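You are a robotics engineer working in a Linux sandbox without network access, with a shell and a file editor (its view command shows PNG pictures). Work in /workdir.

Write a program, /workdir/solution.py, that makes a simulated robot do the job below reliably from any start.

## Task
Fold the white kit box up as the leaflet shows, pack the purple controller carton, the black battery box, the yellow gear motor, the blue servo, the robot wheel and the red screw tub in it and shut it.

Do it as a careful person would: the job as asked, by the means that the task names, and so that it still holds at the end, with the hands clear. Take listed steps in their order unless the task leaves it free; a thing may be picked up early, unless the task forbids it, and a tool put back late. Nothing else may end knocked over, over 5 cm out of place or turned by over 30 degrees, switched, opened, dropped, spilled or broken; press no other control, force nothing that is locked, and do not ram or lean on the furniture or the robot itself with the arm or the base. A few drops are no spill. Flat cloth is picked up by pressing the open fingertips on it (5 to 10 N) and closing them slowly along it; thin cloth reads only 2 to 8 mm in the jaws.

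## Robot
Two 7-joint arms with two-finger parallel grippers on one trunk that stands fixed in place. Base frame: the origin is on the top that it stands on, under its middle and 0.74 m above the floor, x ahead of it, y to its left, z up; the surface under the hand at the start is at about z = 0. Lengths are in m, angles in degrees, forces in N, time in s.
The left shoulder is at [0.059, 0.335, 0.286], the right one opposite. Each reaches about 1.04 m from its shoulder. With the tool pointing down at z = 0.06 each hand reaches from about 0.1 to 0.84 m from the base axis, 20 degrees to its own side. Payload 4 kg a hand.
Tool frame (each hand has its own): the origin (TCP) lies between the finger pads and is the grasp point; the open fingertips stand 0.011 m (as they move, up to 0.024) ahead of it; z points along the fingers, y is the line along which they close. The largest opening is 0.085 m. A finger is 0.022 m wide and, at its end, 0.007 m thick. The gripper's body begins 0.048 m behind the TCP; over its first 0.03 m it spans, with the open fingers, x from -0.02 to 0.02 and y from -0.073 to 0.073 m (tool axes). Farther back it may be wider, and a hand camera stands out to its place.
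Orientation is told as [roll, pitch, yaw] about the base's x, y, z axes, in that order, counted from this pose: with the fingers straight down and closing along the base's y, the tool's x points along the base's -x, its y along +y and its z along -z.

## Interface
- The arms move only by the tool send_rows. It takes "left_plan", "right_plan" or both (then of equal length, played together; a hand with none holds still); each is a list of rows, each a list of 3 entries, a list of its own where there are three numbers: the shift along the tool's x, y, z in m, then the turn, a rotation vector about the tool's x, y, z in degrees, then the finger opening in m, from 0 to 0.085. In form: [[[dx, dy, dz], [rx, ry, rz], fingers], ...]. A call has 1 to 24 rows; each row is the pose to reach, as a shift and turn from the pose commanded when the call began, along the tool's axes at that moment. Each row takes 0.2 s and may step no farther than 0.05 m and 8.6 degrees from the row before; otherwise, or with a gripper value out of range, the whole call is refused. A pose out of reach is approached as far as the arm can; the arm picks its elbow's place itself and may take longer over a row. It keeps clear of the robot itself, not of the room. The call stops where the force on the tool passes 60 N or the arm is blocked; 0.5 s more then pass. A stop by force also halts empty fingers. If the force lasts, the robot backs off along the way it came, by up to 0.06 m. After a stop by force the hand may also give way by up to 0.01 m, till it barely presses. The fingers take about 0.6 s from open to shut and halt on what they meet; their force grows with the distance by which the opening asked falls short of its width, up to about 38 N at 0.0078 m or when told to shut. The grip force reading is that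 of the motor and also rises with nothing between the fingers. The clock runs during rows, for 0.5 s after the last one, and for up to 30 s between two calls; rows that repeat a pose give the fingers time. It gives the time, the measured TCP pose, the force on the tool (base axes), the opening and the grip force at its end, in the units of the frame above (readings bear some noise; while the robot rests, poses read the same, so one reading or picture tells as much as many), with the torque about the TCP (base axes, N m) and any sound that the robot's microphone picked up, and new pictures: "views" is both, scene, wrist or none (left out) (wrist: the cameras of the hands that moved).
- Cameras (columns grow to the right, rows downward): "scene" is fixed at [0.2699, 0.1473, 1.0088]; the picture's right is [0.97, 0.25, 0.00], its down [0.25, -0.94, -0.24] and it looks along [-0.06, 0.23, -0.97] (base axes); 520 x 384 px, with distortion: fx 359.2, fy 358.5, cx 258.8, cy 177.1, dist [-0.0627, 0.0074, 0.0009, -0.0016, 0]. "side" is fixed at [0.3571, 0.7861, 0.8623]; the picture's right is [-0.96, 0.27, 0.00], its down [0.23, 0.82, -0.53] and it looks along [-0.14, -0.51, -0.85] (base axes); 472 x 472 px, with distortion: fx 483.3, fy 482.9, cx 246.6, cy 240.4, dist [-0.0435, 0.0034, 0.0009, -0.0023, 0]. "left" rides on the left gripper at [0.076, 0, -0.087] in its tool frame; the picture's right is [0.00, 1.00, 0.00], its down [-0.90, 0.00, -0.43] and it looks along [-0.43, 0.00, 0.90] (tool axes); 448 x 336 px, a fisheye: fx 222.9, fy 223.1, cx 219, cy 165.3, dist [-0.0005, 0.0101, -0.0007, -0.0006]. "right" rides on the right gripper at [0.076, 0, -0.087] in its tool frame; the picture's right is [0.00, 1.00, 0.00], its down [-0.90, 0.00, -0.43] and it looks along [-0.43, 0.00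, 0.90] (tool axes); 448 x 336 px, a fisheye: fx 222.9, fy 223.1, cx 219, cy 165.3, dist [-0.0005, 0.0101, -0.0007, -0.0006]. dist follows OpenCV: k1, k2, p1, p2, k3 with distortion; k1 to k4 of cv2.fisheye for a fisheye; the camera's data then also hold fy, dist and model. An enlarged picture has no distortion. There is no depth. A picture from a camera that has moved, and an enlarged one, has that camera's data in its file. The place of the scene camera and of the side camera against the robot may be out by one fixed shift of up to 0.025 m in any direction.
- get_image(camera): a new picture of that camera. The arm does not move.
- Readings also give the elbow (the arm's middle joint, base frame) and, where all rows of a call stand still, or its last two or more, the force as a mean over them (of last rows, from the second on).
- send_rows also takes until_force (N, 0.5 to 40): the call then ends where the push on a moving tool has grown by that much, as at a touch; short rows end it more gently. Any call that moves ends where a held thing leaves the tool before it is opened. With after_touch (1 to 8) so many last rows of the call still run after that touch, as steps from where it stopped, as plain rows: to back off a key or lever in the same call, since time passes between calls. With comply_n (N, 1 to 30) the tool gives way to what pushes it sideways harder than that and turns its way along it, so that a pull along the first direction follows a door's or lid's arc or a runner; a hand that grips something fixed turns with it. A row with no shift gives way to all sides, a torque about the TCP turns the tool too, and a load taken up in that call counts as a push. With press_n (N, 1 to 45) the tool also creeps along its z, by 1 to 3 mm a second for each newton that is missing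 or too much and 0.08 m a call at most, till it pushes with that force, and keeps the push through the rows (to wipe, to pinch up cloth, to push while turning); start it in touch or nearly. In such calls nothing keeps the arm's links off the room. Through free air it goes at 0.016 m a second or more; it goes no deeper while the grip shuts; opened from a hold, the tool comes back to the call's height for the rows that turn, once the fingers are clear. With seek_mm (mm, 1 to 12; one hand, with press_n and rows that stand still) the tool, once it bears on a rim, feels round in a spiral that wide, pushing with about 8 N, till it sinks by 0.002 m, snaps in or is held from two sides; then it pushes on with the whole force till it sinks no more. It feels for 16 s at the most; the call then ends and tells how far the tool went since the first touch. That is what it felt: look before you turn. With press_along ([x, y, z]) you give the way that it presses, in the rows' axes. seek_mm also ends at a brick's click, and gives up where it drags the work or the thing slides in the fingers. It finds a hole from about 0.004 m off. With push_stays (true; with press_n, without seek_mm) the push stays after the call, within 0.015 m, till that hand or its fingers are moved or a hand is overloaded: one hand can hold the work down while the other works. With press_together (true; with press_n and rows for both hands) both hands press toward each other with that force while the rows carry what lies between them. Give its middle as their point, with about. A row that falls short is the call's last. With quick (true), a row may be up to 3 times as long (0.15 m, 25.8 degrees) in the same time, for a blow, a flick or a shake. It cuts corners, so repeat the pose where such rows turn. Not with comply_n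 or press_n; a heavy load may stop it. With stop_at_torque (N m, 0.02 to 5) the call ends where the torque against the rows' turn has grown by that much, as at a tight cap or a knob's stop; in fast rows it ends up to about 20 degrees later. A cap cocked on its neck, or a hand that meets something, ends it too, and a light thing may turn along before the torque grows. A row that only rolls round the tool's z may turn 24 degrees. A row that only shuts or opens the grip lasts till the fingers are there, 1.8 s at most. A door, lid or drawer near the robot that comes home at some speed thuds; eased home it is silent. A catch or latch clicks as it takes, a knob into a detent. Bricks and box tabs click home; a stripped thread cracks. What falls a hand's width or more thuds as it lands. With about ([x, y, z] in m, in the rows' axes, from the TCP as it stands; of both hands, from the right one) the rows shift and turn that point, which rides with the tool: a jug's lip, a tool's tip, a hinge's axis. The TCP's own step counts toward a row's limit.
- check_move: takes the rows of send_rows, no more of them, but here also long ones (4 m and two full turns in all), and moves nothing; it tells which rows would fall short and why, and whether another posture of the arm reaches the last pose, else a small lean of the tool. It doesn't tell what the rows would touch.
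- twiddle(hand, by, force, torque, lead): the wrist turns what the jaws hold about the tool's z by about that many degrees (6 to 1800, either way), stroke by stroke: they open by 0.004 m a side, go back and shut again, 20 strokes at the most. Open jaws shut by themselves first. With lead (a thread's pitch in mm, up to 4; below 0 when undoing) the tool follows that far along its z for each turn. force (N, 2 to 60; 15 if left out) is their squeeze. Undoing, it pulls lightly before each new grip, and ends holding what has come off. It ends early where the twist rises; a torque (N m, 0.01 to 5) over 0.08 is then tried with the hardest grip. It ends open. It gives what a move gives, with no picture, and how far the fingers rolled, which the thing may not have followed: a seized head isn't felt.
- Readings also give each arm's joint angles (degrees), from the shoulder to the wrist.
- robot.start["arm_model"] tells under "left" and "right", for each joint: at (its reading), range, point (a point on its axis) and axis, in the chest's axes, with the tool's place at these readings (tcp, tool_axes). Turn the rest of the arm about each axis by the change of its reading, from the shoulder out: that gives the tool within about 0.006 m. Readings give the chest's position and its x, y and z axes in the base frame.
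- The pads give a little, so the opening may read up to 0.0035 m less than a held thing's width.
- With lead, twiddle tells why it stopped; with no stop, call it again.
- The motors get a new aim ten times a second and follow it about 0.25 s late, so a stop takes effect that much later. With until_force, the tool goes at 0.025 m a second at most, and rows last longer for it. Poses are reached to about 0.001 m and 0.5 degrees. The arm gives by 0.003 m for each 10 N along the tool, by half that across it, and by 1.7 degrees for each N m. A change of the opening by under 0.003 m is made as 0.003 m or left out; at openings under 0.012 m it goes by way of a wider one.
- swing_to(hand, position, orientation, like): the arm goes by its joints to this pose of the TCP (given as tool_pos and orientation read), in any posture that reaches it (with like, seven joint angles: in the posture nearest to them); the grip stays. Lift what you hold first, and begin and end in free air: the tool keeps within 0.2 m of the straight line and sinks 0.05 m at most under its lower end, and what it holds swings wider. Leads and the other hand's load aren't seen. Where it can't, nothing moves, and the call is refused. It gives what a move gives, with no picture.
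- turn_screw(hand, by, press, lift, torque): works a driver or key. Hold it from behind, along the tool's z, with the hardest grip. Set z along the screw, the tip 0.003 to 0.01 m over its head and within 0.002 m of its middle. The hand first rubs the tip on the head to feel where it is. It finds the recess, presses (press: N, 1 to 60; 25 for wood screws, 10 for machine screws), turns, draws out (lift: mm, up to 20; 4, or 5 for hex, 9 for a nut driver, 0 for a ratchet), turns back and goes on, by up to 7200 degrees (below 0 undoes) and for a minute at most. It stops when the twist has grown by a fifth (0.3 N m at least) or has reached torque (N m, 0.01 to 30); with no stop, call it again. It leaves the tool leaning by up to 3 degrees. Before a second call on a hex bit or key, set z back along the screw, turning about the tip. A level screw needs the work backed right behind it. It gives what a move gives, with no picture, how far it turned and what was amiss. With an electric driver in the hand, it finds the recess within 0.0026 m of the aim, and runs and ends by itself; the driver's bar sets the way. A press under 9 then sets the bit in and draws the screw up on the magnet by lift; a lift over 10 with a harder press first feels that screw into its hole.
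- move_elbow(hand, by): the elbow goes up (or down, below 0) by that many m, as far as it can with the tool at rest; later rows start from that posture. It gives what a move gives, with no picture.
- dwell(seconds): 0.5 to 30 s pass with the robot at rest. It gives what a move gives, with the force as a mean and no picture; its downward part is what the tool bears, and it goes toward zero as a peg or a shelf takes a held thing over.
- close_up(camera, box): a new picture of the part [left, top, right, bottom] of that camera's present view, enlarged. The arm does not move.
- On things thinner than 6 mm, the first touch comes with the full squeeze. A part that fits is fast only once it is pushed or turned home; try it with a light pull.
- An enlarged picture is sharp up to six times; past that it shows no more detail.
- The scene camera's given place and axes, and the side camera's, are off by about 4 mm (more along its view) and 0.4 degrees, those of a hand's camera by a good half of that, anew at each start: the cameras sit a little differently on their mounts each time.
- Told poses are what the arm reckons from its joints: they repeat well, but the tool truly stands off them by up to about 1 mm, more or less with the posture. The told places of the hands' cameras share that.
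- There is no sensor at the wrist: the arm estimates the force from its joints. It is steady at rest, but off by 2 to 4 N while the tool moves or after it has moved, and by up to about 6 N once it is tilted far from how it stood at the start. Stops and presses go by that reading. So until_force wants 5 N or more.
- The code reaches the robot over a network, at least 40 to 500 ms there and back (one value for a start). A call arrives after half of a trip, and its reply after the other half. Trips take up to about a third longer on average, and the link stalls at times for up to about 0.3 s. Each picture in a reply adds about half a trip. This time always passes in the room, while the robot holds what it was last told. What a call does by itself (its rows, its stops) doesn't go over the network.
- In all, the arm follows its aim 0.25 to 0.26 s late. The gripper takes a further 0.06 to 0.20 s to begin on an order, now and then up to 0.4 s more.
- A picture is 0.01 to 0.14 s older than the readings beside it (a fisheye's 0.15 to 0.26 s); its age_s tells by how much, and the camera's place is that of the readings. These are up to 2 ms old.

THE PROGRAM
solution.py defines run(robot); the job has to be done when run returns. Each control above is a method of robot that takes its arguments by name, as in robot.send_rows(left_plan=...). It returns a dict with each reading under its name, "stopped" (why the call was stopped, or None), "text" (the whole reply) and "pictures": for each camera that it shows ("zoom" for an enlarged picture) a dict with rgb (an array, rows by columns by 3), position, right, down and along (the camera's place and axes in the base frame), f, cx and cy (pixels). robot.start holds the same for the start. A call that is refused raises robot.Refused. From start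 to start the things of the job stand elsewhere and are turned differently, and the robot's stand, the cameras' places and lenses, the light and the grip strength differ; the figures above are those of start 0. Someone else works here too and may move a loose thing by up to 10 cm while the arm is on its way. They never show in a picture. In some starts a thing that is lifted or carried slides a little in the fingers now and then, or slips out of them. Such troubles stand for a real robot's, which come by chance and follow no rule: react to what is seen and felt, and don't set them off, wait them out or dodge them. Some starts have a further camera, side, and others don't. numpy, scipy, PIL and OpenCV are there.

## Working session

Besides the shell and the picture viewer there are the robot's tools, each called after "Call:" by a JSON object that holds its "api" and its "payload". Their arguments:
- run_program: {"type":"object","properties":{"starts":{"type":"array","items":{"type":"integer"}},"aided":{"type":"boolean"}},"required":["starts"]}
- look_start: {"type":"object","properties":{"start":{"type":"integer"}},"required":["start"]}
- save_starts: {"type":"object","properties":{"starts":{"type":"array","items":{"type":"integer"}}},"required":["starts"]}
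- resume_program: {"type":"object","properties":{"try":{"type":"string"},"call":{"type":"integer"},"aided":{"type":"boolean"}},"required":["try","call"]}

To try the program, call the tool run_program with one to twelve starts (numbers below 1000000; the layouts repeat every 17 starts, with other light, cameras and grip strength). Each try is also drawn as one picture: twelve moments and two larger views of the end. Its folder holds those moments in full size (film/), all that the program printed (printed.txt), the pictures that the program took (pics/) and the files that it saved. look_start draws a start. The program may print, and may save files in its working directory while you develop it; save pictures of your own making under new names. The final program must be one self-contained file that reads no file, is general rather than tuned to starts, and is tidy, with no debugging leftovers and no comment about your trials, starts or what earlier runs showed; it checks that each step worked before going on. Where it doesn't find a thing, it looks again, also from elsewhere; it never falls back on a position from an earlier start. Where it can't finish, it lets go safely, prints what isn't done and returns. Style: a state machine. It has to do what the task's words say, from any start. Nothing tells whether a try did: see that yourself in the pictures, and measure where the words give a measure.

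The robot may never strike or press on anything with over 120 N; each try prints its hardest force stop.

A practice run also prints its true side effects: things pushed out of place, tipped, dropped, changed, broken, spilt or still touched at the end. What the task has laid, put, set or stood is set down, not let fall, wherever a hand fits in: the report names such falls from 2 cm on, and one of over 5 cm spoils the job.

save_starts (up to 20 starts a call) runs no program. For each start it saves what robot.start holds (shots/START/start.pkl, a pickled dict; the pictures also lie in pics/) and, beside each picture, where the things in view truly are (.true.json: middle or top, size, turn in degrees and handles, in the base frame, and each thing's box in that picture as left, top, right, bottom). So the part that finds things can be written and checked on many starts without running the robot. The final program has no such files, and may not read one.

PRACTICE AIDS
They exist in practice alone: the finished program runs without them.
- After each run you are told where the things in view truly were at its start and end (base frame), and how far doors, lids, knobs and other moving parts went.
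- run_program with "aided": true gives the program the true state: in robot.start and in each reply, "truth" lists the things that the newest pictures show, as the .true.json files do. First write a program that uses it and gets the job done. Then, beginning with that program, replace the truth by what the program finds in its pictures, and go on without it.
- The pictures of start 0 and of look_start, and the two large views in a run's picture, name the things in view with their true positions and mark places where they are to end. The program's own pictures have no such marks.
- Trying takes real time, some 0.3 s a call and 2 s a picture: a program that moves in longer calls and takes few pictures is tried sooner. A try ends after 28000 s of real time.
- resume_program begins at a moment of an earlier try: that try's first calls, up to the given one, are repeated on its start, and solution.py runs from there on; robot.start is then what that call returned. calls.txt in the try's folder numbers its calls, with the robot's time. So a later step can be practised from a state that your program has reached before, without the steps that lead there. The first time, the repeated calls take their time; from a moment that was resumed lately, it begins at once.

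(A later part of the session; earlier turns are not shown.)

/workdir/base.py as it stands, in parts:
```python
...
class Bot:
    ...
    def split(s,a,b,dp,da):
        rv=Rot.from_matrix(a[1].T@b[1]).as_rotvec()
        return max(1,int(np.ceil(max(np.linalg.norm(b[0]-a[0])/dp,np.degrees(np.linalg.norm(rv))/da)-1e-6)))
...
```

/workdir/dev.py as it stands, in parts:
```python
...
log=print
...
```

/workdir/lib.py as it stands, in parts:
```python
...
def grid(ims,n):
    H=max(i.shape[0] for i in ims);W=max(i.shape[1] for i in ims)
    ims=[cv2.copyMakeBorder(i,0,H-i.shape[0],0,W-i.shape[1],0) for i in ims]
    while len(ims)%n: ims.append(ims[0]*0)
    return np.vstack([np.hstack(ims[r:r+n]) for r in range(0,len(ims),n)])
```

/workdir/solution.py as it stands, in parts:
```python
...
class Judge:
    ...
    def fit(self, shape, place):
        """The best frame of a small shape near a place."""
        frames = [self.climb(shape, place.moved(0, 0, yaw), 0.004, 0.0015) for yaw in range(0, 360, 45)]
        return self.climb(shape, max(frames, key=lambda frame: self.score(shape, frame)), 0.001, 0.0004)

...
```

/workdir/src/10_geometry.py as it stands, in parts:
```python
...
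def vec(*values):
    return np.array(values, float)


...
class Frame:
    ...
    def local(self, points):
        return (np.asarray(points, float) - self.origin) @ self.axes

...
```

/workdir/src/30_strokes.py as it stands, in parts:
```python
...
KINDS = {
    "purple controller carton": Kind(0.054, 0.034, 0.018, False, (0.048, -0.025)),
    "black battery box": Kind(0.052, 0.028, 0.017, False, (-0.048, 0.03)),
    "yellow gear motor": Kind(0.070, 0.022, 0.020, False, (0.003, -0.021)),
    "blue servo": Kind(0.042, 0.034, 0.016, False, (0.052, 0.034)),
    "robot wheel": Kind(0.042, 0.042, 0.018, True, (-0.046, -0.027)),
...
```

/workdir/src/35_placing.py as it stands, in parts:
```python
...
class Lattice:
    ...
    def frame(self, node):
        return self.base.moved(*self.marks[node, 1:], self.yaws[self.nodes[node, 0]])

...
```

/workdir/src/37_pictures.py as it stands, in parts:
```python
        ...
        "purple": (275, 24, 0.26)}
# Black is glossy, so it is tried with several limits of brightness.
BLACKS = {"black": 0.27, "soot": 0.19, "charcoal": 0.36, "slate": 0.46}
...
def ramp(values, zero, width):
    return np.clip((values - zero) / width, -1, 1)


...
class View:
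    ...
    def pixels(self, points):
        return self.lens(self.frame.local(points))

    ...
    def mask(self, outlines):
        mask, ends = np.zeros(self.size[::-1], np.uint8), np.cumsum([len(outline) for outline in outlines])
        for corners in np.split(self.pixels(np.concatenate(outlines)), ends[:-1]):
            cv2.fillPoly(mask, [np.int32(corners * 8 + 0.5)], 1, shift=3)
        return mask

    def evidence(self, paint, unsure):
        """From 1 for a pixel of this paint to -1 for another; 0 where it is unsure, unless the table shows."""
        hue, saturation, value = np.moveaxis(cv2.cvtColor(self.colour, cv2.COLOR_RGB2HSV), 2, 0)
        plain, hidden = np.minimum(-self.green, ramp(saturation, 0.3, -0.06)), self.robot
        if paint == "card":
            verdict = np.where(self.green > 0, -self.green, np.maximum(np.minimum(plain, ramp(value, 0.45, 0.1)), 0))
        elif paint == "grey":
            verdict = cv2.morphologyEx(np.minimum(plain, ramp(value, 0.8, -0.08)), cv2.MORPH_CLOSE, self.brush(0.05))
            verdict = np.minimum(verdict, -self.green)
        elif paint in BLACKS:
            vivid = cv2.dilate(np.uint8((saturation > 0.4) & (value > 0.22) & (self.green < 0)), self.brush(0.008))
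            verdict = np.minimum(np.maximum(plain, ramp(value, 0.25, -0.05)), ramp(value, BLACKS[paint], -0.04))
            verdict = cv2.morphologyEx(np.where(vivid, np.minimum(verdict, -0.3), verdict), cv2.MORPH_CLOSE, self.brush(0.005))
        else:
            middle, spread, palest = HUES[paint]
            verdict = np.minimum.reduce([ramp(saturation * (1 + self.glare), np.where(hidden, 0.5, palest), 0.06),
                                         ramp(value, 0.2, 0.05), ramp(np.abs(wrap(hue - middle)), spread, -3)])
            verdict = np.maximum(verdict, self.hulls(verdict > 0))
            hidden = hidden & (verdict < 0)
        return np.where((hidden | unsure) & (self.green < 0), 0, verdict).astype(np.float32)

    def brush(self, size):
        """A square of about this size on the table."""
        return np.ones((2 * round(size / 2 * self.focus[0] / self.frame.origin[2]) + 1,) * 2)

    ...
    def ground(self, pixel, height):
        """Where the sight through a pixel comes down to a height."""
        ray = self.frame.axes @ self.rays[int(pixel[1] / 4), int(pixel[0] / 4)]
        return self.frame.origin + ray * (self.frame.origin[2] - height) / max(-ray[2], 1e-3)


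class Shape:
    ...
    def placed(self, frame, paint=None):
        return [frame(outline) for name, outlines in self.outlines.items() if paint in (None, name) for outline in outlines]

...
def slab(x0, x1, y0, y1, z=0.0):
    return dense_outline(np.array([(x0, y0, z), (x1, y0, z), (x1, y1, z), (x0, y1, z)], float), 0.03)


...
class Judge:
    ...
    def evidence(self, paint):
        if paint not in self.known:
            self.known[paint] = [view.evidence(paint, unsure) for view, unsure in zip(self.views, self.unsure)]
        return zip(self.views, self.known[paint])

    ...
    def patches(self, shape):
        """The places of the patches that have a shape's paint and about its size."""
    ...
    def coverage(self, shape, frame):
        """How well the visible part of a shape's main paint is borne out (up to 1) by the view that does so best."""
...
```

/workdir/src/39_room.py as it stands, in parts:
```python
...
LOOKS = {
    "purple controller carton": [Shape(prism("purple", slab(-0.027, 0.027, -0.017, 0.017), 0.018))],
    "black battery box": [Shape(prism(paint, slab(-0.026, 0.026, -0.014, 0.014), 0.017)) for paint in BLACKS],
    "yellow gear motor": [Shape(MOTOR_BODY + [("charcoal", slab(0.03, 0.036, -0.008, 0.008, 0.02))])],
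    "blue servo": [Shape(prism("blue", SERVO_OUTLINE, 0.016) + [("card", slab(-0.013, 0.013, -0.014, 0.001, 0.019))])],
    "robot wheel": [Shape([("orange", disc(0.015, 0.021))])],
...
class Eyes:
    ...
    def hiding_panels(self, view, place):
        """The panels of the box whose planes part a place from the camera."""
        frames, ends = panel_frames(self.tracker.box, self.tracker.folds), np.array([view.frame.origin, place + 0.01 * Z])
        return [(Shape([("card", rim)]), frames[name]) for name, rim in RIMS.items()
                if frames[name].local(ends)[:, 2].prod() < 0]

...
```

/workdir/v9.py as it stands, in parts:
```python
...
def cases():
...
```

```bash
cd /workdir && cat src/35_placing.py dev.py mk.sh R.sh F.sh v9.py sim.py
```

```text
# ---------------------------------------------------------------- where the box should lie

GOOD_MERIT, CARD_MARGIN = 0.008, 0.007
PIXEL, CELL, YAW_STEP = 0.0025, 5, 5.0
SWING_ARM, LONG_CARRY = 0.2, 0.45
LONGEST_DRAG, DRAG_SLIP = 0.1, 1.5


def slide_frames(start, goal, step=0.02):
    """The box's frames on a straight way from start to goal."""
    swing = wrap(goal.yaw - start.yaw)
    count = int(max(np.linalg.norm(goal.origin - start.origin), 0.3 * np.radians(abs(swing))) / step) + 2
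    return [Frame.on_table(*(start.origin + share * (goal.origin - start.origin))[:2], start.yaw + share * swing)
            for share in np.linspace(0, 1, count)]


def frames_along(corners, step):
    return corners[:1] + [frame for a, b in zip(corners, corners[1:]) for frame in slide_frames(a, b, step)[1:]]


class Lattice:
    """Places and turns of the box all over the table, and the shortest free slide to each of them."""

    def __init__(self, box, room, table, rim, may_turn):
        self.base, self.border = Frame(box.origin, table.frame.axes), int(0.36 / PIXEL)
        self.yaws = box.yaw - self.base.yaw + (np.arange(-200, 201, YAW_STEP) if may_turn else np.zeros(1))
        ends = np.array([[-1], [1]]) * (table.half[:2] - 0.06) - table.frame.local(box.origin)[:2]
        first, last = (np.array([np.minimum(ends[0], 0), np.maximum(ends[1], 0)]) / (CELL * PIXEL)).astype(int)
        self.span, home = CELL * (last - first) + 1, (len(self.yaws) // 2, *-first)
        ticks = [np.arange(CELL * a - self.border, CELL * b + self.border + 1) * PIXEL for a, b in zip(first, last)]
        ground = self.base(np.stack(np.meshgrid(*ticks, [0.006], indexing="ij"), -1))
        self.low, self.footing = clearance(room, ground), -table.distance(ground[:, :, 0])
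        self.high = np.minimum(self.low, clearance(STAND, ground))
        self.room = self.room_for(rim, FLOOR_CORNERS)
        passable = self.room >= CARD_MARGIN
        near_home = tuple(slice(max(i - 2, 0), i + 3) for i in home)
        passable[near_home] |= self.room[near_home] >= self.room[home]
        regions = ndimage.label(passable, np.ones((3, 3, 3)))[0]
        self.nodes = np.argwhere(regions == regions[home])
        self.marks = (self.nodes - home) * (SWING_ARM * np.radians(YAW_STEP), CELL * PIXEL, CELL * PIXEL)
        pairs = spatial.cKDTree(self.nodes).query_pairs(1.8, output_type="ndarray").T
        tight = 1 + 150 * np.maximum(0.02 - self.at_nodes(self.room), 0)
        lengths = np.linalg.norm(self.marks[pairs[0]] - self.marks[pairs[1]], axis=1) * tight[pairs].mean(0)
        graph = sparse.coo_matrix((lengths, pairs), (len(self.nodes),) * 2)
        start = np.abs(self.marks).sum(1).argmin()
        self.way, self.before = sparse.csgraph.dijkstra(graph, False, start, True)

    def at_nodes(self, volume):
        return volume[tuple(self.nodes.T)]

    def least_under(self, field, points):
        least = np.ones((len(self.yaws), *(self.span // CELL + 1)))
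        points = points[np.unique((points[:, :2] / 0.008).round(), axis=0, return_index=True)[1]]
        for layer, yaw in zip(least, self.yaws):
            for i, j, _ in (points @ turn(Z, yaw).T / PIXEL).round().astype(int) + self.border:
                np.minimum(layer, field[i:i + self.span[0]:CELL, j:j + self.span[1]:CELL], out=layer)
        return least

    def room_for(self, points, backed):
        """The room round card points, flat ones passing under the robot's feet, and the table left round others."""
        raised = points[:, 2] > 0.006
        return np.minimum.reduce([self.least_under(self.low, points[~raised]), self.least_under(self.high, points[raised]),
                                  self.least_under(self.footing, backed)])

    def frame(self, node):
        return self.base.moved(*self.marks[node, 1:], self.yaws[self.nodes[node, 0]])

    def around(self, frame, radius):
        swing = SWING_ARM * np.radians(wrap(self.yaws[self.nodes[:, 0]] + self.base.yaw - frame.yaw))
        offsets = np.c_[swing, self.marks[:, 1:] - self.base.local(frame.origin)[:2]]
        return np.flatnonzero(np.linalg.norm(offsets, axis=1) < radius)

    def path(self, node):
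        """The corners of the slide to a node."""
        chain = [node]
        while self.before[chain[-1]] >= 0:
            chain.append(self.before[chain[-1]])
        chain, corners = chain[::-1], [0]
        room = self.at_nodes(self.room)[chain]
        while corners[-1] < len(chain) - 1:
            a = corners[-1]
            for b in range(len(chain) - 1, a, -1):
                line = np.linspace(self.nodes[chain[a]], self.nodes[chain[b]], 2 * (b - a) + 1)
                passed = ndimage.map_coordinates(self.room, line.T, order=1, mode="nearest").min()
                if b == a + 1 or (passed > min(room[a:b + 1].min(), 0.02) - 0.002 and abs(line[-1, 0] - line[0, 0]) < 20):
                    corners.append(b)
                    break
        return [self.frame(chain[i]) for i in corners]


class Placer:
    """Judges where on the table the box gives the arms room for what comes next."""

    def __init__(self, planner):
        self.planner, self.table, self.ahead, folds = planner, None, {}, {}
        self.tray, self.goal, self.pickers = None, None, dict.fromkeys(KINDS, HANDS)
        for name in itertools.chain(*STAGES):
            self.ahead[name] = Step(name, folds)
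            folds.update(outcomes(name)[-1])

    def plan(self, step, box, joints_now=None, rough=False):
        """The hands' parts in a step where the box lies: (merit, worker, holder), or None."""
        sweep = box(step.sweep)
        room = min(clearance(self.planner.room, sweep), clearance(STAND, sweep[sweep[:, 2] > 0.006]))
        if room < 0.005 or self.table.distance(box(step.backing)).max() > 0:
            return None
        work, hold = step.rough if rough else (step.work, step.hold)
        if hold:
            plan = self.planner.together(work, hold, box, joints_now, 2 if rough else 8)
        else:
            choice = self.planner.alone(work, box, joints_now, self.pickers.get(step.name, HANDS))
            plan = choice and (merit(choice.room, choice.price), choice, None)
        return plan and (min(plan[0], room + 0.002), *plan[1:])

    def prospect(self, box, stages, rough):
        """About how many of the coming steps can be made where the box lies, the roomy ones counting more."""
        total = 0.0
        for stage in stages:
            plans = [self.plan(self.ahead[name], box, rough=rough) for name in stage]
            merits = np.array([plan[0] for plan in plans if plan and plan[0] > 0])
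            carry = max(np.linalg.norm(box.origin - self.tray.origin) - LONG_CARRY, 0)
            weight = 0.3 / (1 + 8 * carry) if stage[0] in KINDS else 1
            total += np.minimum(0.2 + 70 * merits, 0.8 + 12 * merits).sum() * weight
            rough = True
            if len(merits) < len(stage):
                break
        return total

    def goals(self, lattice, stages, toil):
        """Nodes of the lattice at which the job can go on, the best first; the search widens till it finds a good one."""
        fits = [lattice.room_for(self.ahead[name].sweep, self.ahead[name].backing) for name in stages[0]]
        fits = np.clip([lattice.at_nodes(np.minimum(fit, lattice.room)) - 0.004 for fit in fits], 0, 0.012).sum(0)
        rated = {}

        def rate(nodes, count, reach=1.0):
            nodes = np.array([node for node in nodes if fits[node] > 0 and node not in rated], int)
            chance = fits[nodes] * np.exp(-toil[nodes] / reach)
            for node in nodes[np.argsort(self.planner.random.exponential(size=len(nodes)) / chance)[:count]]:
                rated[node] = self.prospect(lattice.frame(node), stages, True)
            return sorted((node for node in rated if rated[node] > 0), key=lambda node: toil[node] - rated[node])

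        if self.goal:
            rate(lattice.around(self.goal, 0.02), 8)
        for count, reach in ((70, 0.3), (140, 0.6), (400, 3.0), (1200, 9.0)):
            best = rate(range(len(fits)), count, reach)
            for rank in (2, 1, 0, 0)[max(3 - len(best), 0):] if best else ():
                best = rate(lattice.around(lattice.frame(best[rank]), 0.035), 8)
            if best and rated[best[0]] > 0.8 - count / 1000:
                break
        return best

    def move(self, box, folds, stages, joints_now=None):
        """The best slide for the coming steps, as far as one grip can take it: (frames, choice), or None."""
        grips = wall_grips(folds)
        lattice = Lattice(box, self.planner.room, self.table, rim_points(Frame(), folds), grips is not None)
        goals = self.goals(lattice, stages, (2 if grips else 5) * lattice.way)
        for node in goals[:6]:
            corners, self.goal = lattice.path(node), lattice.frame(node)
            frames = frames_along(corners, 0.02) if grips else frames_along(corners[:2], 0.01)[:round(LONGEST_DRAG / 0.01) + 1]
            for share in (1, 0.8, 0.6, 0.4, 0.2) if len(frames) > 1 else ():
                part = frames[:max(2, round(share * len(frames)))]
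                overshot = Frame(box.origin + DRAG_SLIP * (part[-1].origin - box.origin), box.axes)
                options = grips.carried(part[:-1:2] + part[-1:]) if grips else holds(FLOOR_SPOTS, []).carried([box, overshot])
                choice = self.planner.alone(options, Frame(), joints_now)
                if choice:
                    return part, choice
        return None


# ======== dev only
import time as _time, traceback as _tb, pickle as _pk, io as _io, zlib as _zl, base64 as _b64
def print(*a):
    open('log.txt','a').write(' '.join(str(x) for x in a)+'\n')
log=print
np.set_printoptions(precision=4,suppress=True,linewidth=200); cv2.setNumThreads(1)
ALIAS={'left lid wing':'left wing','right lid wing':'right wing','lid flap':'tuck flap'}
ab=lambda k:''.join(w[0] for w in k.split())+k[-1]*(k=='lid')
SNAP=None
class _P(_pk.Pickler):
    def persistent_id(s,o): return o.__name__ if isinstance(o,type) and globals().get(o.__name__) is o else None
class _U(_pk.Unpickler):
    def persistent_load(s,n): return globals()[n]
def snap_of(j):
    e=j.eyes; rd={k:v for k,v in j.hands.reading.items() if k not in('pictures','text','truth')}
    d=dict(n=j.robot.n,reading=rd,aim=j.hands.aim,things=j.planner.things,T=j.robot.T,
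           eyes={k:v for k,v in vars(e).items() if k not in('robot','hands') and not callable(v) or isinstance(v,Frame)},
           job={k:v for k,v in vars(j).items() if k not in('robot','planner','hands','eyes','placer','plan') and not callable(v)})
    b=_io.BytesIO(); _P(b).dump(d); return _zl.compress(b.getvalue())
def load_snap(raw): return _U(_io.BytesIO(_zl.decompress(raw))).load()
def restore(spy,d):
    spy.start={**d['reading'],**spy.start,'pictures':dict.fromkeys(d['eyes']['fixed'])}; spy.n=d['n']; spy.T={**d['T'],**spy.T}
    j=Job(spy); vars(j.eyes).update(d['eyes']); vars(j).update(d['job']); j.hands.aim=d['aim']; j.planner.things=d['things']
    j.placer.table,j.placer.tray=j.eyes.table,j.eyes.tray
    return j
class Spy:
    def __init__(s,r): s.r=r; s.start=dict(r.start); s.Refused=r.Refused; s.T={}; s.fresh={}; s.n=0; s.np=0; s.take(r.start)
    def take(s,rep):
        got={ALIAS.get(t['name'].replace('white kit box ',''),t['name'].replace('white kit box ','')):t for t in rep.get('truth') or []}; s.T.update(got); s.fresh.update(got)
    def __getattr__(s,k):
        f=getattr(s.r,k)
        def g(**kw):
            try: rep=f(**kw)
            except s.Refused as e: s.n+=1; log('   refused',k,str(e)[:150]); raise
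            s.n+=1
            if k=='get_image': s.np+=1; s.take(rep)
            else: s.fresh={}
            if rep.get('stopped'): log('   stopped',k,rep['stopped'][:200])
            for key in rep:
                if 'sound' in key or 'heard' in key: log('   sound',rep[key])
            return rep
        return g
def box_err(j):
    r=j.robot; t=r.fresh.get('white kit box'); tr=j.eyes.tracker; out='box %d,%d,%d d%.1f'%(*(tr.box.origin[:2]*1000),tr.box.yaw,tr.doubt()*1000)
    if t: out+=' err %.1f,%.1f,%.1f'%(*((tr.box.origin[:2]-t['centre'][:2])@tr.box.axes[:2,:2]*1000),wrap(tr.box.yaw-t['yaw']))+(' TILT %s'%t['tilt'] if t['tilt']>1 else '')
    return out
def fold_err(j,only=None):
    f=j.eyes.tracker.folds; T=j.robot.fresh
    return ' '.join('%s=%d/%s'%(ab(k),round(f[k]),round(T[k]['now']) if k in T else '?') for k in f if (only and k in only) or (k in T and abs(f[k]-T[k]['now'])>6))
def truth(j,*names,cams=('scene',)):
    for c in cams: j.robot.get_image(camera=c)
    T=j.robot.fresh; t=T.get('white kit box'); b=j.box
    return ' '.join('%s=%s'%(ab(k),round(T[k]['now']) if k in T else '?') for k in names)+(' box %.1f,%.1f,%.1f t%s'%(*(b.local(t['centre'])[:2]*1000),wrap(t['yaw']-b.yaw),t['tilt']) if t else '')
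def params(c):
    if not c: return ''
    a=c.stroke.axes[0]; return '%s z%s x%s @%s'%(c.hand[0],a[:,2].round(1)[:2],a[:,0].round(1)[:2],(c.stroke.rows[-1 if c.stroke.rows[-1,5] else 2,:2]*1000).round().astype(int))
def instrument(j):
    last=[-1]; before={}
    def wrap_state(n):
        f=getattr(j,n)
        def g(*a,**k):
            t0=_time.process_time(); step=j.step
            if n=='choose' and last[0]!=j.robot.n: last[0]=j.robot.n; open('snap_%d.z'%j.robot.n,'wb').write(snap_of(j))
            if n not in('choose',): log('%s %s t=%d call=%d'%(n.upper(),j.step,j.hands.reading['time'],j.robot.n),
                'm%d %s | %s'%(j.plan[0]*1000,params(j.plan[1]),params(j.plan[2])) if n=='fold' else '')
            if n=='check': before.clear(); before.update(j.robot.T)
            r=f(*a,**k); dt=_time.process_time()-t0
            if n=='check':
                T=j.robot.T; own=outcomes(step)[-1]; b,c=before.get('white kit box'),T.get('white kit box')
                side=' '.join('%s:%d>%d'%(ab(k),before[k]['now'],T[k]['now']) for k in PANELS if k in T and k in before and k not in own and abs(T[k]['now']-before[k]['now'])>7)
                log('   ->','OK' if step not in j.todo else 'FAILED',fold_err(j,own),'pinch',j.pinched,'moved %d,%d'%(1000*np.hypot(*np.subtract(c['centre'],b['centre'])[:2]),wrap(c['yaw']-b['yaw'])) if b else '',side,
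                    'votes',(j.eyes.votes-j.eyes.votes.max()).round().astype(int))
            if dt>8: log('   cpu',n,round(dt))
            return r
        setattr(j,n,g)
    for n in 'survey choose slide fold seat shut check seek fetch stow put_back count recover give_up'.split(): wrap_state(n)
    fb=j.eyes.follow_box
    def follow_box(views,*a,**k):
        r=fb(views,*a,**k); log('    ',''.join(v.camera[:2] for v in views),r,box_err(j),fold_err(j)); return r
    j.eyes.follow_box=follow_box
    fi=j.eyes.find_item
    def find_item(name,views,*a,**k):
        r=fi(name,views,*a,**k); t=j.robot.fresh.get(name); f=j.eyes.items.get(name)
        if t and 'motor' in name: t={**t,'centre':Frame.on_table(*t['centre'][:2],t['yaw'])(-0.009*X).round(3)}
        log('     item',name.split()[-1],views[0].camera,r,'err %.1f,%.1f,%d'%(*((f.origin[:2]-t['centre'][:2])*1000),wrap(f.yaw-t['yaw'],180)*(not KINDS[name].round)) if r and t else f.origin[:2] if r else t and t['centre'],'TILT %s'%t['tilt'] if t and t['tilt']>3 else ''); return r
    j.eyes.find_item=find_item
    mv=j.placer.move
    def move(*a):
        r=mv(*a); log('     move',r and (r[1].hand,r[1].stroke.note,len(r[0]),r[0][-1].origin[:2].round(3),round(r[0][-1].yaw))); return r
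    j.placer.move=move
    RES=[]; up=j.eyes.tracker.__class__.update
    def update(self,judge):
        r=up(self,judge); t=j.robot.fresh.get('white kit box')
        if t: RES.append((self.box.origin[:2],self.box.yaw,t['centre'],t['yaw'],len(j.todo))); _pk.dump(RES,open('res.pkl','wb'))
        return r
    j.eyes.tracker.__class__.update=update
class Enough(BaseException): pass
def run(robot):
    try:
        j=restore(Spy(robot),load_snap(_b64.b64decode(SNAP))) if SNAP else Job(Spy(robot))
        instrument(j)
        if SNAP: j.survey=j.choose
        dev_hook(j); j.run()
        log('END t=%d'%j.hands.reading['time'])
    except Enough: log('ENOUGH')
    except Exception: log(_tb.format_exc())
def stop_before(j,*names):
    f=j.choose
    def choose():
        if j.todo and set(j.stages()[0])&set(names): raise Enough
        return f()
    j.choose=choose
def dev_hook(j): pass
def trace(j,names,skips={},cams=None):
    f=j.hands.follow
    def follow(ways,**k):
        (h,way),*more=ways.items()
        if more or len(way)<6 or not j.unchecked: return f(ways,**k)
        skip=skips.get(j.unchecked,0)
        if skip: f({h:way[:skip]},**k)
        for i,p in list(enumerate(way))[skip:]:
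            f({h:[p]},**k); q=j.hands.pose(h); tip=j.box.local(q.position+tip_ahead(q.width)*q.axes[:,2])
            log('  %2d tip %s w%.1f F%s'%(i,(tip*1000).round().astype(int),q.width*1000,(j.hands.push(h)@j.box.axes).round().astype(int)),truth(j,*names,cams=cams or (h,)))
        return True
    j.hands.follow=follow
#!/bin/bash
cd /workdir; cat src/[1-5]*.py dev.py "$@" > solution.py; python3 -c "import ast;ast.parse(open('solution.py').read())"
#!/bin/bash
# ./R.sh 042_start3 187 [eN.py] : build solution.py that resumes from a snapshot
cd /workdir; d=runs/$1; c=$2; shift 2
cat src/[1-5]*.py dev.py "$@" > solution.py; echo "SNAP='$(base64 -w0 $d/snap_$c.z)'" >> solution.py
python3 -c "import ast;ast.parse(open('solution.py').read())"; sed -n "${c}p" $d/calls.txt
#!/bin/bash
# short log: states, verdicts, troubles
n=${1:-$(ls runs | tail -1 | cut -c1-3)}
for d in runs/${n}_${2:-*}; do python3 - "$d" <<'P'
import sys,re
L=open(sys.argv[1]+'/log.txt').read().splitlines(); out=[]; ab=lambda k:''.join(w[0] for w in k.split())
for l in L:
    m=re.match(r'([A-Z_]+) (.*?) t=(\d+) call=(\d+)',l)
    if m:
        st,step,t,c=m.groups()
        if st in("CHECK","STOW","SHUT"): continue
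        out.append({'FOLD':'','FETCH':'+'}.get(st,st.lower()+':')+(ab(step) if st in('FOLD','FETCH') else '')+'@'+c)
    elif l.startswith('   ->'):
        if 'FAILED' in l: out.append('\n  !!'+l.strip()[:170]+'\n')
    elif re.match(r'     [a-z]+ (seen|unseen) ',l):
        e=re.search(r'err (\S+?),(\S+?),',l)
        if e and max(abs(float(x)) for x in e.groups())>3.5 and len(out)>1 and ' seen' in l: out.append('\n  ?'+l.strip()[:150]+'\n')
    elif l.startswith('     item'):
        e=re.search(r'err (\S+?),(\S+?),(\S+)',l)
        if 'False' in l or 'TILT' in l or e and (max(abs(float(x)) for x in e.groups()[:2])>4 or abs(float(e.group(3)))>9): out.append('\n  ?'+l.strip()[:150]+'\n')
    elif l.startswith('     move') and 'None' not in l or l.startswith('   cpu') or l.startswith('   refused swing'): pass
    else: out.append('\n  '+l.strip()[:(12 if l.startswith('END') else 200)]+'\n')
print('#',sys.argv[1],re.sub(r'\n\s*\n','\n',' '.join(out)).rstrip())
P
done
# v9.py [item words] : item finder on the wrist pictures of the packing phase of run 049 (pseudo truth)
exec(open('/workdir/v8.py').read().split("if __name__")[0]); import json
Placer.__init__=lambda s,p:None
def cases():
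    for run in sorted(os.path.basename(d) for d in glob.glob('runs/049_*')):
        L=open(f'runs/{run}/log.txt').read(); S=[(m[1],m[2],int(m[3])) for m in re.finditer(r'^([A-Z_]+) (.*?) t=\d+ call=(\d+)',L,re.M)]
        a=min(c for s,n,c in S if s=='SEEK'); b=min([c for s,n,c in S if n=='back wall']+[9999])
        T={}
        for f in glob.glob(f'shots/{run[9:]}/pics/*.true.json'):
            d=json.load(open(f)); T.update({t['name']:t for t in (d if isinstance(d,list) else d['things'])})
        for c,f in pic.pics_of(run):
            if not a<=c<=b or not('left' in f or 'right' in f): continue
            j,v=view_at(run,c); P={}
            for n in KINDS:
                st=[k for s,m,k in S if s=='STOW' and m==n]; fe=[k for s,m,k in S if s=='FETCH' and m==n]
                if not st or c<=st[0]:
                    t=T[n]; P[n]=(Frame.on_table(*t['centre'][:2],t['yaw']).moved(-0.0105*('motor' in n),0),'tray')
                    if run[9:]=='21' and 'batt' in n and c>fe[0]+3: P[n]=(Frame.on_table(0.535,0.571,t['yaw']),'tray')
                elif c>st[-1]+7 or st[-1]<c and c+1 in [k for s,m,k in S]: P[n]=(j.box@Frame.on_table(*OLD[n],90),'box')
            yield run,c,j,v,P
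OLD=dict(zip(KINDS,[(0.048,-0.025),(-0.048,0.03),(0.003,-0.021),(0.052,0.034),(-0.046,-0.027),(0,0.038)]))
if __name__=='__main__':
    names=[n for n in KINDS if any(w in n for w in sys.argv[1:])]; stat=collections.Counter(); tiles=[]; errs=collections.defaultdict(list)
    for run,c,j,v,P in cases():
        for n in names:
            if n not in P: continue
            f,where=P[n]; px=v.pixels(f(np.array([(x*KINDS[n].length*0.4,y*KINDS[n].width/2,0.02) for x in(-1,1) for y in(-1,1)])))
            inside=(px>2).all() and (px<np.array(v.size)-3).all() and not v.robot[tuple(px.astype(int).T[::-1])].any() and v.frame.local(f.origin)[2]>0.05
            near=f.origin if inside else v.ground(vec(224,120),0)*(1,1,0); d=np.linalg.norm(f.origin-v.frame.origin)
            if inside and d>0.42: continue
            j.eyes.items={}; ok=j.eyes.find_item(n,[v],near,0.14); g=j.eyes.items.get(n)
            e=ok and np.linalg.norm(g.origin-f.origin); ey=ok and not KINDS[n].round and abs(wrap(g.yaw-f.yaw,180))
            res=('miss' if inside else 'none') if not ok else 'ok' if e<(0.005 if where=='tray' else 0.012) and ey<12 else 'off' if e<0.025 else 'FALSE'
            stat[n.split()[-1],where,res]+=1
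            if res=='ok' and where=='tray': errs[n].append(e)
            if res not in('ok','none'):
                im=np.clip(v.colour[...,::-1]*255,0,255).astype(np.uint8).copy()
                for fr,col in((f,(0,255,0)),(g,(0,0,255))):
                    if fr: cv2.polylines(im,[np.int32(v.pixels(fr(list(LOOKS[n][0].outlines.values())[0][-1])))],True,col,1)
                m=np.clip(v.pixels((g or f).origin).astype(int),80,np.array(v.size)-80); im=im[m[1]-80:m[1]+80,m[0]-80:m[0]+80].copy()
                tiles.append(cv2.putText(im,'%s:%d %s'%(run[9:],c,res),(2,12),0,0.45,(0,255,255),1))
    for k in sorted(stat): print(k,stat[k],end='; ')
    print({n.split()[-1]:(round(np.mean(e)*1000,1),round(np.max(e)*1000,1)) for n,e in errs.items()})
    if tiles: cv2.imwrite('v/a.png',lib.grid(tiles[:32],8))
import os; os.environ['OMP_NUM_THREADS']='1'; os.environ['OPENBLAS_NUM_THREADS']='1'
exec(open('/workdir/ld.py').read())
OUT=[]
def print(*a): OUT.append('!'+' '.join(map(str,a))+'!')
class Fake:
    class Refused(Exception): pass
    def __init__(s,st):
        s.start=st; s.arms={h:Arm(h,st) for h in HANDS}; s.q={h:np.radians(st[h+'_joint angles']) for h in HANDS}; s.w={h:0.085 for h in HANDS}; s.t=0; s.n=0; s.T={}; s.job=None; s.worst={}
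        s.aim={h:s.fk(h) for h in HANDS}
    def fk(s,h): return tuple(a[0] for a in s.arms[h].forward(s.q[h][None])[:2])
    def reply(s,**k):
        r=dict(stopped=None,time=s.t,**k); s.n+=1
        for h in HANDS:
            p,a=s.fk(h); w=s.w[h]; j=s.job
            if j.step in KINDS and w==0 and (j.held or p[2]<0.05): w=KINDS[j.step].width
            r.update({h+'_tool_pos':p,h+'_orientation':Rotation.from_matrix(a@TOOL_DOWN).as_euler('xyz',degrees=True),h+'_width':w,h+'_joint angles':np.degrees(s.q[h]),h+'_wrist_force':[0,0,0]})
        return r
    def hit(s,what):
        S={h:s.arms[h].spheres(s.q[h][None],s.w[h]) for h in HANDS}; j=s.job
        g={'arms':gap_between(S['left'],S['right'],ARM_RADII)[0]}
        for h in HANDS:
            g['stand']=min(g.get('stand',1),clearance(POLE+ARM_BASE[OTHER[h]],S[h],ARM_RADII)[0])
            for n,o in j.planner.things.items():
                if n!='tray' or j.step not in KINDS: g[n]=min(g.get(n,1),clearance([o],S[h],ARM_RADII)[0])
        for n,v in g.items():
            if v<-0.004 and os.environ.get('DBG'):
                _print(n,j.step,what,round(v*1000),{h:np.degrees(s.q[h]).round() for h in HANDS}); _print([(c.hand,c.room,np.degrees(c.joints).round()) for c in j.plan[1:] if c]); _tb.print_stack(limit=7); sys.exit()
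            if v<0.001: s.worst[n,ab(j.step or 'x'),what]=min(s.worst.get((n,ab(j.step or 'x'),what),1),v)
    def send_rows(s,**k):
        plans={h:k[h+'_plan'] for h in HANDS if h+'_plan' in k}; base=dict(s.aim); extra={}
        for i in range(len(next(iter(plans.values())))):
            for h,rows in plans.items():
                sh,tw,w=rows[i]; p=base[h][0]+base[h][1]@sh; a=base[h][1]@Rotation.from_rotvec(tw,degrees=True).as_matrix()
                q=np.clip(s.arms[h].refine(s.q[h],p,a),-JOINT_LIMITS-0.02,JOINT_LIMITS+0.02)
                for _ in range(6):
                    q2=s.arms[h].refine(q,p,a)
                    if (np.abs(q2)<JOINT_LIMITS+0.02).all(): q=q2; break
                    q=np.clip(q2,-JOINT_LIMITS+0.05,JOINT_LIMITS-0.05)
                s.q[h]=q; s.w[h]=w; s.aim[h]=(p,a)
                if np.linalg.norm(s.fk(h)[0]-p)>0.004: extra={'out of reach':1}; s.aim[h]=s.fk(h)
            s.t+=0.2
            if i%2==0: s.hit('rows')
        s.t+=0.8; return s.reply(**extra)
    def swing_to(s,hand,position,orientation,like):
        q=s.arms[hand].refine(np.radians(like),np.array(position),Rotation.from_euler('xyz',orientation,degrees=True).as_matrix()@TOOL_DOWN); q0=s.q[hand]
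        for f in np.linspace(0,1,12): s.q[hand]=q0+f*(q-q0); s.hit('swing')
        s.t+=1+np.degrees(np.abs(q-q0).max())/18; s.aim[hand]=s.fk(hand); return s.reply()
class FakeEyes(Eyes):
    def look(s,*c): return [None]*len(c)
    def find_all(s,v): s.tracker.put_box(s.box0,0.0005); s.table,s.tray=s.R['table'],s.R['tray']; return True
    def obstacles(s,v): return s.R['things']
    def follow_box(s,views,outcomes=None,reach=0):
        t=s.tracker; d=min(t.doubt(),0.004)*0.4; t.put_box(t.box.moved(*s.rng.normal(0,1,3)*(d,d,d*200)),0.0003); t.cov[3:15,3:15]*=0; t.cov+=1e-9*np.eye(len(t.cov)); t.cov[3:18,3:18]=1e-5*np.eye(15)
        if outcomes: s.votes=s.votes*0; s.votes[-1]=999
        return 'seen'
    def find_item(s,name,views,near=None,reach=0):
        j=s.robot.job
        if np.linalg.norm(near-j.box.origin)<0.08 and j.step==name and j.tries[name]: s.true[name]=j.box@slot_of(KINDS[name])
        if name not in j.todo: s.true[name]=j.box@slot_of(KINDS[name])
        s.items[name]=s.true[name]; return True
def simulate(i,seed=0):
    k=27 if i%17==10 else i; st=lib.start(k); T=lib.truth(k); r=Fake(st); j=r.job=Job(r); OUT.clear(); fr=lambda t:Frame.on_table(*t['centre'][:2],t['yaw'])
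    j.planner.random=np.random.default_rng(seed)
    e=j.eyes=FakeEyes(r,j.hands); e.R=load_snap(open(f'/workdir/rooms/{i%17}.z','rb').read()); e.rng=np.random.default_rng(seed); e.box0=fr(T['white kit box']); e.true={n:fr(T[n]) for n in KINDS}
    h=e.R['things']['heaps']; e.R['things']['heaps']=Heaps((h.field<0)&(np.linalg.norm(MAP_GRID-e.R['tray'].origin,axis=-1)<0.42)&(clearance(STAND+[e.R['things']["leaflet's foot"]],MAP_GRID[:,:,None])>0.07),0.08)
    def logged(n):
        f=getattr(j,n)
        def g():
            if n=='fold': OUT.append('%s:%s%d'%(ab(j.step),j.plan[1].hand[0],j.plan[0]*1000))
            if n in('slide','fold','fetch','stow'): j.snap=snap_of(j)
            b=j.box; t0=time.process_time()
            try: res=f()
            except Trouble:
                open(f'/workdir/runs/sim/snap_{i*100+seed}.z','wb').write(j.snap); raise
            if n=='slide': OUT.append('[%d,%d,%d %ds]'%(*(j.box.origin[:2]*100),j.box.yaw,time.process_time()-t0) if apart(b,j.box,FLOOR_CORNERS)>0.001 else '[none]')
            if n=='give_up': open(f'/workdir/runs/sim/snap_{i*100+seed}.z','wb').write(j.snap)
            if n=='fetch': OUT.append('+')
            return res
        setattr(j,n,g)
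    for n in ('slide','fold','fetch','stow','give_up'): logged(n)
    t0=time.process_time(); j.run()
    _print(i,seed,'OK' if not j.todo else 'FAIL','t=%d cpu=%d'%(r.t,time.process_time()-t0),' '.join(OUT[:-1])[:700],{' '.join(k):round(v*1000) for k,v in r.worst.items()} or '',flush=True)
os.makedirs('/workdir/runs/sim',exist_ok=True)
if __name__=='__main__':
    for a in sys.argv[1:]: simulate(*map(int,a.split(':')))
```

View /workdir/v/a.png

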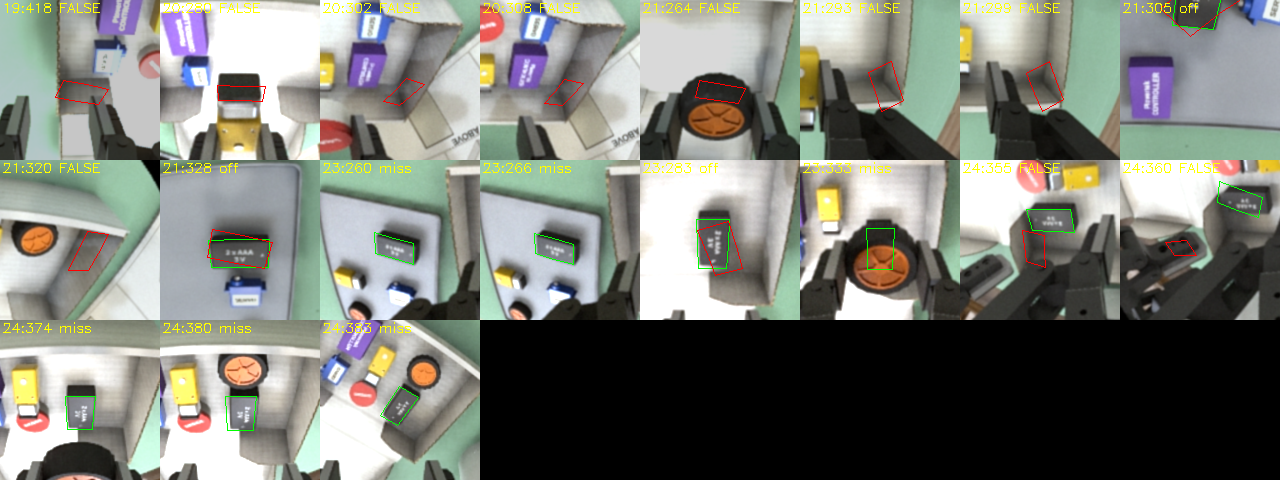

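```bash
cd /workdir && cp -r src src_bak6 && cat v8.py | head -30 && python3 - <<'E'
import re
p='src/37_pictures.py'; s=open(p).read()
s=s.replace("ramp(value, BLACKS[paint], -0.04))","ramp(np.log(value / BLACKS[paint] + 0.01), 0, -0.3))")
open(p,'w').write(s)
E
time python3 v9.py battery
```

```text
# v8.py run:call:item ... evidence + fit in a picture of a run
exec(open('/workdir/ld.py').read()); import pic,os,re
def view_at(run,call,cam=None):
    snaps=sorted(int(f.split('_')[-1][:-2]) for f in glob.glob(f'runs/{run}/snap_*.z')); j=offline(run,max(s for s in snaps if s<=call))
    c,f=[(c,f) for c,f in pic.pics_of(run) if c>=call and (cam in f if cam else 'left' in f or 'right' in f)][0]; p=lib.loadpic(f); cam=f.split('_')[-1][:-4]
    sph=np.r_[POLE_SPHERES,BASE_SPHERES]
    if cam in HANDS:
        A=np.array([p[k] for k in('right','down','along')]).T@np.array([[0,1,0],[-0.9,0,-0.43],[-0.43,0,0.9]]); A=Rotation.from_matrix(A).as_matrix()
        sph=np.r_[sph,np.c_[hand_spheres(np.array(p['position'])-A@CAMERA_ON_TOOL,A,np.array(float(os.environ.get('WD',0.05)))),HAND_RADII]]
    g=table_gains(p['rgb']); v=View(cam,p,j.eyes.gains[cam] if g is None else g,sph); j.eyes.tracker.aim(v); return j,v
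if __name__=='__main__':
    tiles=[]
    for a in sys.argv[1:]:
        run,call,it=a.split(':'); run='%03d_start%s'%(int(run.split('_')[0]),run.split('_')[1]); j,v=view_at(run,int(call)); name=[n for n in KINDS if it in n][0]
        t=j.eyes.table; print(a,'table',(t.frame.origin@t.frame.axes+np.array([[-1],[1]])*t.half)[:,:2].T.round(2).tolist(),'tray',(j.eyes.tray.origin@t.frame.axes)[:2])
        sh=LOOKS[name]; judge=j.eyes.judge([v]); ev=list(judge.evidence(sh.paint))[0][1]; m=np.zeros_like(ev)
        for p in judge.patches(sh): f=judge.fit(sh,p); print('  ',f.origin[:2],round(judge.coverage(sh,f),2)); m+=v.mask(sh.placed(f))
        tiles+=[np.clip(v.colour[...,::-1]*255,0,255).astype(np.uint8),np.dstack([ev*127+127,ev*127+127,np.minimum(m,1)*255]).astype(np.uint8)]
    cv2.imwrite('v/a.png',cv2.resize(lib.grid(tiles,4),None,fx=0.7,fy=0.7))
('box', 'box', 'FALSE') 2; ('box', 'box', 'miss') 7; ('box', 'box', 'none') 8; ('box', 'box', 'ok') 23; ('box', 'tray', 'FALSE') 4; ('box', 'tray', 'miss') 2; ('box', 'tray', 'none') 51; ('box', 'tray', 'off') 1; ('box', 'tray', 'ok') 48; {'box': (np.float64(1.6), np.float64(4.5))}
real	0m31.224s
user	0m30.927s
sys	0m0.388s
```

```bash
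cd /workdir && cat > v10.py <<'E'
exec(open('/workdir/v9.py').read().split("if __name__=='__main__':\n    names")[0])
n='black battery box'; rows=[]
for run,c,j,v,P in cases():
    if n not in P: continue
    f,where=P[n]; px=v.pixels(f(np.array([(x*KINDS[n].length*0.4,y*KINDS[n].width/2,0.02) for x in(-1,1) for y in(-1,1)])))
    inside=(px>2).all() and (px<np.array(v.size)-3).all() and not v.robot[tuple(px.astype(int).T[::-1])].any() and v.frame.local(f.origin)[2]>0.05
    near=f.origin if inside else v.ground(vec(224,120),0)*(1,1,0)
    judge=j.eyes.judge([v],*j.eyes.hiding_panels(v,near)); val=v.colour.max(-1); best={}
    for sh in LOOKS[n]:
        for p in judge.patches(sh):
            if np.linalg.norm(p.origin-near)>0.14: continue
            g=judge.fit(sh,p); cov=judge.coverage(sh,g)
            if cov<0.25: continue
            good=np.linalg.norm(g.origin-f.origin)<0.013
            top=v.mask([g(slab(-0.02,0.02,-0.009,0.009,0.019))])>0; m=v.mask(sh.placed(g)); ring=cv2.dilate(m,np.ones((9,9)))>cv2.dilate(m,np.ones((3,3)))
            r=(cov,sh.paint,np.percentile(val[m>0],(10,50)).round(2),np.percentile(val[top],(30,95)).round(2),np.percentile(val[ring],(20,50)).round(2))
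            if good not in best or cov>best[good][0]: best[good]=r
    for good,r in best.items(): rows.append((good,r[0],run[9:],c,where,r[1:]))
for good in (True,False):
    R=sorted([r for r in rows if r[0]==good],key=lambda r:r[1]*(1 if good else -1))[:14]
    for r in R: _print(r[0],round(r[1],2),*r[2:5],*r[5])
E
python3 v10.py
```

```text
True 0.38 18 354 box slate [0.36 0.39] [0.39 0.77] [0.58 0.7 ]
True 0.43 23 286 box slate [0.35 0.37] [0.37 0.73] [0.6  0.79]
True 0.51 18 367 box charcoal [0.25 0.31] [0.28 0.7 ] [0.52 0.65]
True 0.53 23 339 box slate [0.25 0.38] [0.36 0.74] [0.37 0.54]
True 0.62 19 423 tray slate [0.15 0.36] [0.23 0.69] [0.64 0.78]
True 0.64 18 393 box slate [0.32 0.37] [0.36 0.71] [0.59 0.66]
True 0.64 23 359 box slate [0.31 0.34] [0.33 0.69] [0.42 0.59]
True 0.64 19 252 tray slate [0.3  0.35] [0.34 0.58] [0.55 0.61]
True 0.66 23 350 box charcoal [0.22 0.27] [0.26 0.67] [0.4  0.51]
True 0.67 19 295 tray slate [0.28 0.36] [0.36 0.65] [0.58 0.6 ]
True 0.67 23 356 box charcoal [0.21 0.28] [0.27 0.68] [0.37 0.51]
True 0.68 21 279 tray slate [0.32 0.35] [0.35 0.65] [0.45 0.57]
True 0.68 23 283 box slate [0.27 0.35] [0.32 0.72] [0.42 0.55]
True 0.7 21 342 tray slate [0.28 0.3 ] [0.28 0.61] [0.39 0.51]
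False 0.8 19 282 tray slate [0.11 0.3 ] [0.16 0.46] [0.53 0.62]
False 0.79 19 409 tray slate [0.12 0.3 ] [0.19 0.49] [0.57 0.65]
False 0.74 20 280 tray slate [0.19 0.2 ] [0.19 0.24] [0.78 1.22]
False 0.64 24 275 tray charcoal [0.16 0.17] [0.17 0.18] [0.17 0.18]
False 0.59 21 293 tray slate [0.26 0.37] [0.28 0.44] [0.35 0.49]
False 0.58 21 264 tray slate [0.13 0.15] [0.15 0.19] [0.15 0.59]
False 0.58 21 299 tray slate [0.26 0.37] [0.27 0.44] [0.4 0.5]
False 0.57 24 360 box charcoal [0.23 0.28] [0.24 0.29] [0.29 0.37]
False 0.54 20 252 tray charcoal [0.1  0.13] [0.12 0.14] [0.1  0.14]
False 0.52 19 415 tray charcoal [0.12 0.3 ] [0.14 0.37] [0.56 0.63]
False 0.51 24 355 box charcoal [0.21 0.28] [0.23 0.32] [0.25 0.37]
False 0.5 19 360 tray slate [0.18 0.3 ] [0.22 0.36] [0.22 0.36]
False 0.49 19 374 tray slate [0.16 0.4 ] [0.25 0.51] [0.75 0.86]
False 0.48 19 380 tray charcoal [0.18 0.21] [0.19 0.23] [0.18 0.44]
```

```bash
cd /workdir && python3 - <<'E'
p='src/37_pictures.py'; s=open(p).read()
old=s[s.index("        elif paint in BLACKS:"):s.index("        else:\n            middle, spread, palest")]
new='''        elif paint == "dark":
            verdict = np.minimum(plain, ramp(value, 0.36, -0.04))
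        elif paint in BLACKS:
            ground = cv2.morphologyEx(value, cv2.MORPH_OPEN, self.brush(0.007))
            vivid = cv2.dilate(np.uint8((saturation > 0.4) & (value > 0.22) & (self.green < 0)), self.brush(0.008))
            verdict = np.minimum(np.maximum(plain, ramp(value, 0.25, -0.05)), ramp(ground, BLACKS[paint], -0.06))
            verdict = np.where(vivid, np.minimum(verdict, -0.3), verdict)
            letters = cv2.blur(np.float32((value > ground + 0.1) & (verdict > 0)), self.brush(0.016).shape) > 0.25
            verdict = np.where(cv2.dilate(np.uint8(letters), self.brush(0.05)), verdict, np.minimum(verdict, 0))
'''
s=s.replace(old,new)
s=s.replace("# Black is glossy, so it is tried with several limits of brightness.","# The battery box's black has white letters on it and is glossy, so it is tried with several limits of brightness.")
open(p,'w').write(s)
p='src/39_room.py'; s=open(p).read()
s=s.replace('[("charcoal", slab(0.03','[("dark", slab(0.03')
open(p,'w').write(s)
E
python3 v9.py battery
```

```text
('box', 'box', 'FALSE') 1; ('box', 'box', 'miss') 4; ('box', 'box', 'none') 8; ('box', 'box', 'off') 1; ('box', 'box', 'ok') 26; ('box', 'tray', 'FALSE') 3; ('box', 'tray', 'miss') 3; ('box', 'tray', 'none') 53; ('box', 'tray', 'off') 2; ('box', 'tray', 'ok') 45; {'box': (np.float64(1.5), np.float64(3.3))}
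```

View /workdir/v/a.png

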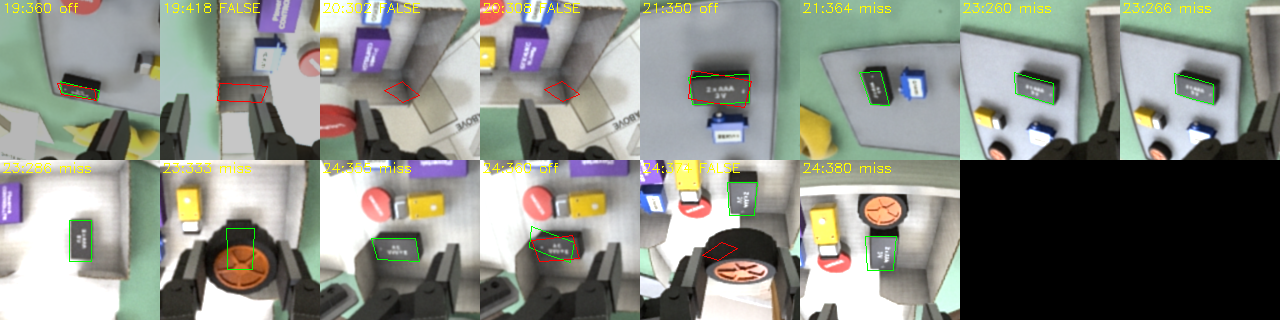

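```bash
cd /workdir && cat > v11.py <<'E'
exec(open('/workdir/v9.py').read().split("if __name__=='__main__':\n    names")[0])
want=set(sys.argv[2:]); n=[k for k in KINDS if sys.argv[1] in k][0]; tiles=[]
for run,c,j,v,P in cases():
    if '%s:%d'%(run[9:],c) not in want: continue
    f,where=P[n]; judge=j.eyes.judge([v],*j.eyes.hiding_panels(v,f.origin)); m=np.clip(v.pixels(f.origin).astype(int),60,np.array(v.size)-60)
    cut=lambda im: im[m[1]-60:m[1]+60,m[0]-60:m[0]+60]
    tiles.append(cut(np.clip(v.colour[...,::-1]*255,0,255).astype(np.uint8))); out=[]
    for sh in LOOKS[n]:
        ev=list(judge.evidence(sh.paint))[0][1]; im=np.dstack([ev*127+127]*3).astype(np.uint8)
        for p in judge.patches(sh):
            if np.linalg.norm(p.origin-f.origin)<0.14:
                g=judge.fit(sh,p); out.append((sh.paint,round(np.linalg.norm(g.origin-f.origin)*1000),round(judge.coverage(sh,g),2))); cv2.polylines(im,[np.int32(v.pixels(g(list(sh.outlines.values())[0][-1])))],True,(0,0,255),1)
        tiles.append(cut(im))
    _print(run,c,round(np.linalg.norm(f.origin-v.frame.origin),2),[(a,b,float(c)) for a,b,c in out])
cv2.imwrite('v/a.png',lib.grid(tiles,2*(len(LOOKS[n])+1)))
E
python3 v11.py battery 23:260 21:364 23:286 21:350 20:302 19:418 24:355 24:380
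```

```text
049_start19 418 0.52 []
049_start20 302 0.31 []
049_start21 350 0.22 [('slate', 1, 0.77)]
049_start21 364 0.3 []
049_start23 260 0.28 []
049_start23 286 0.3 []
049_start24 355 0.26 []
049_start24 380 0.24 []
```

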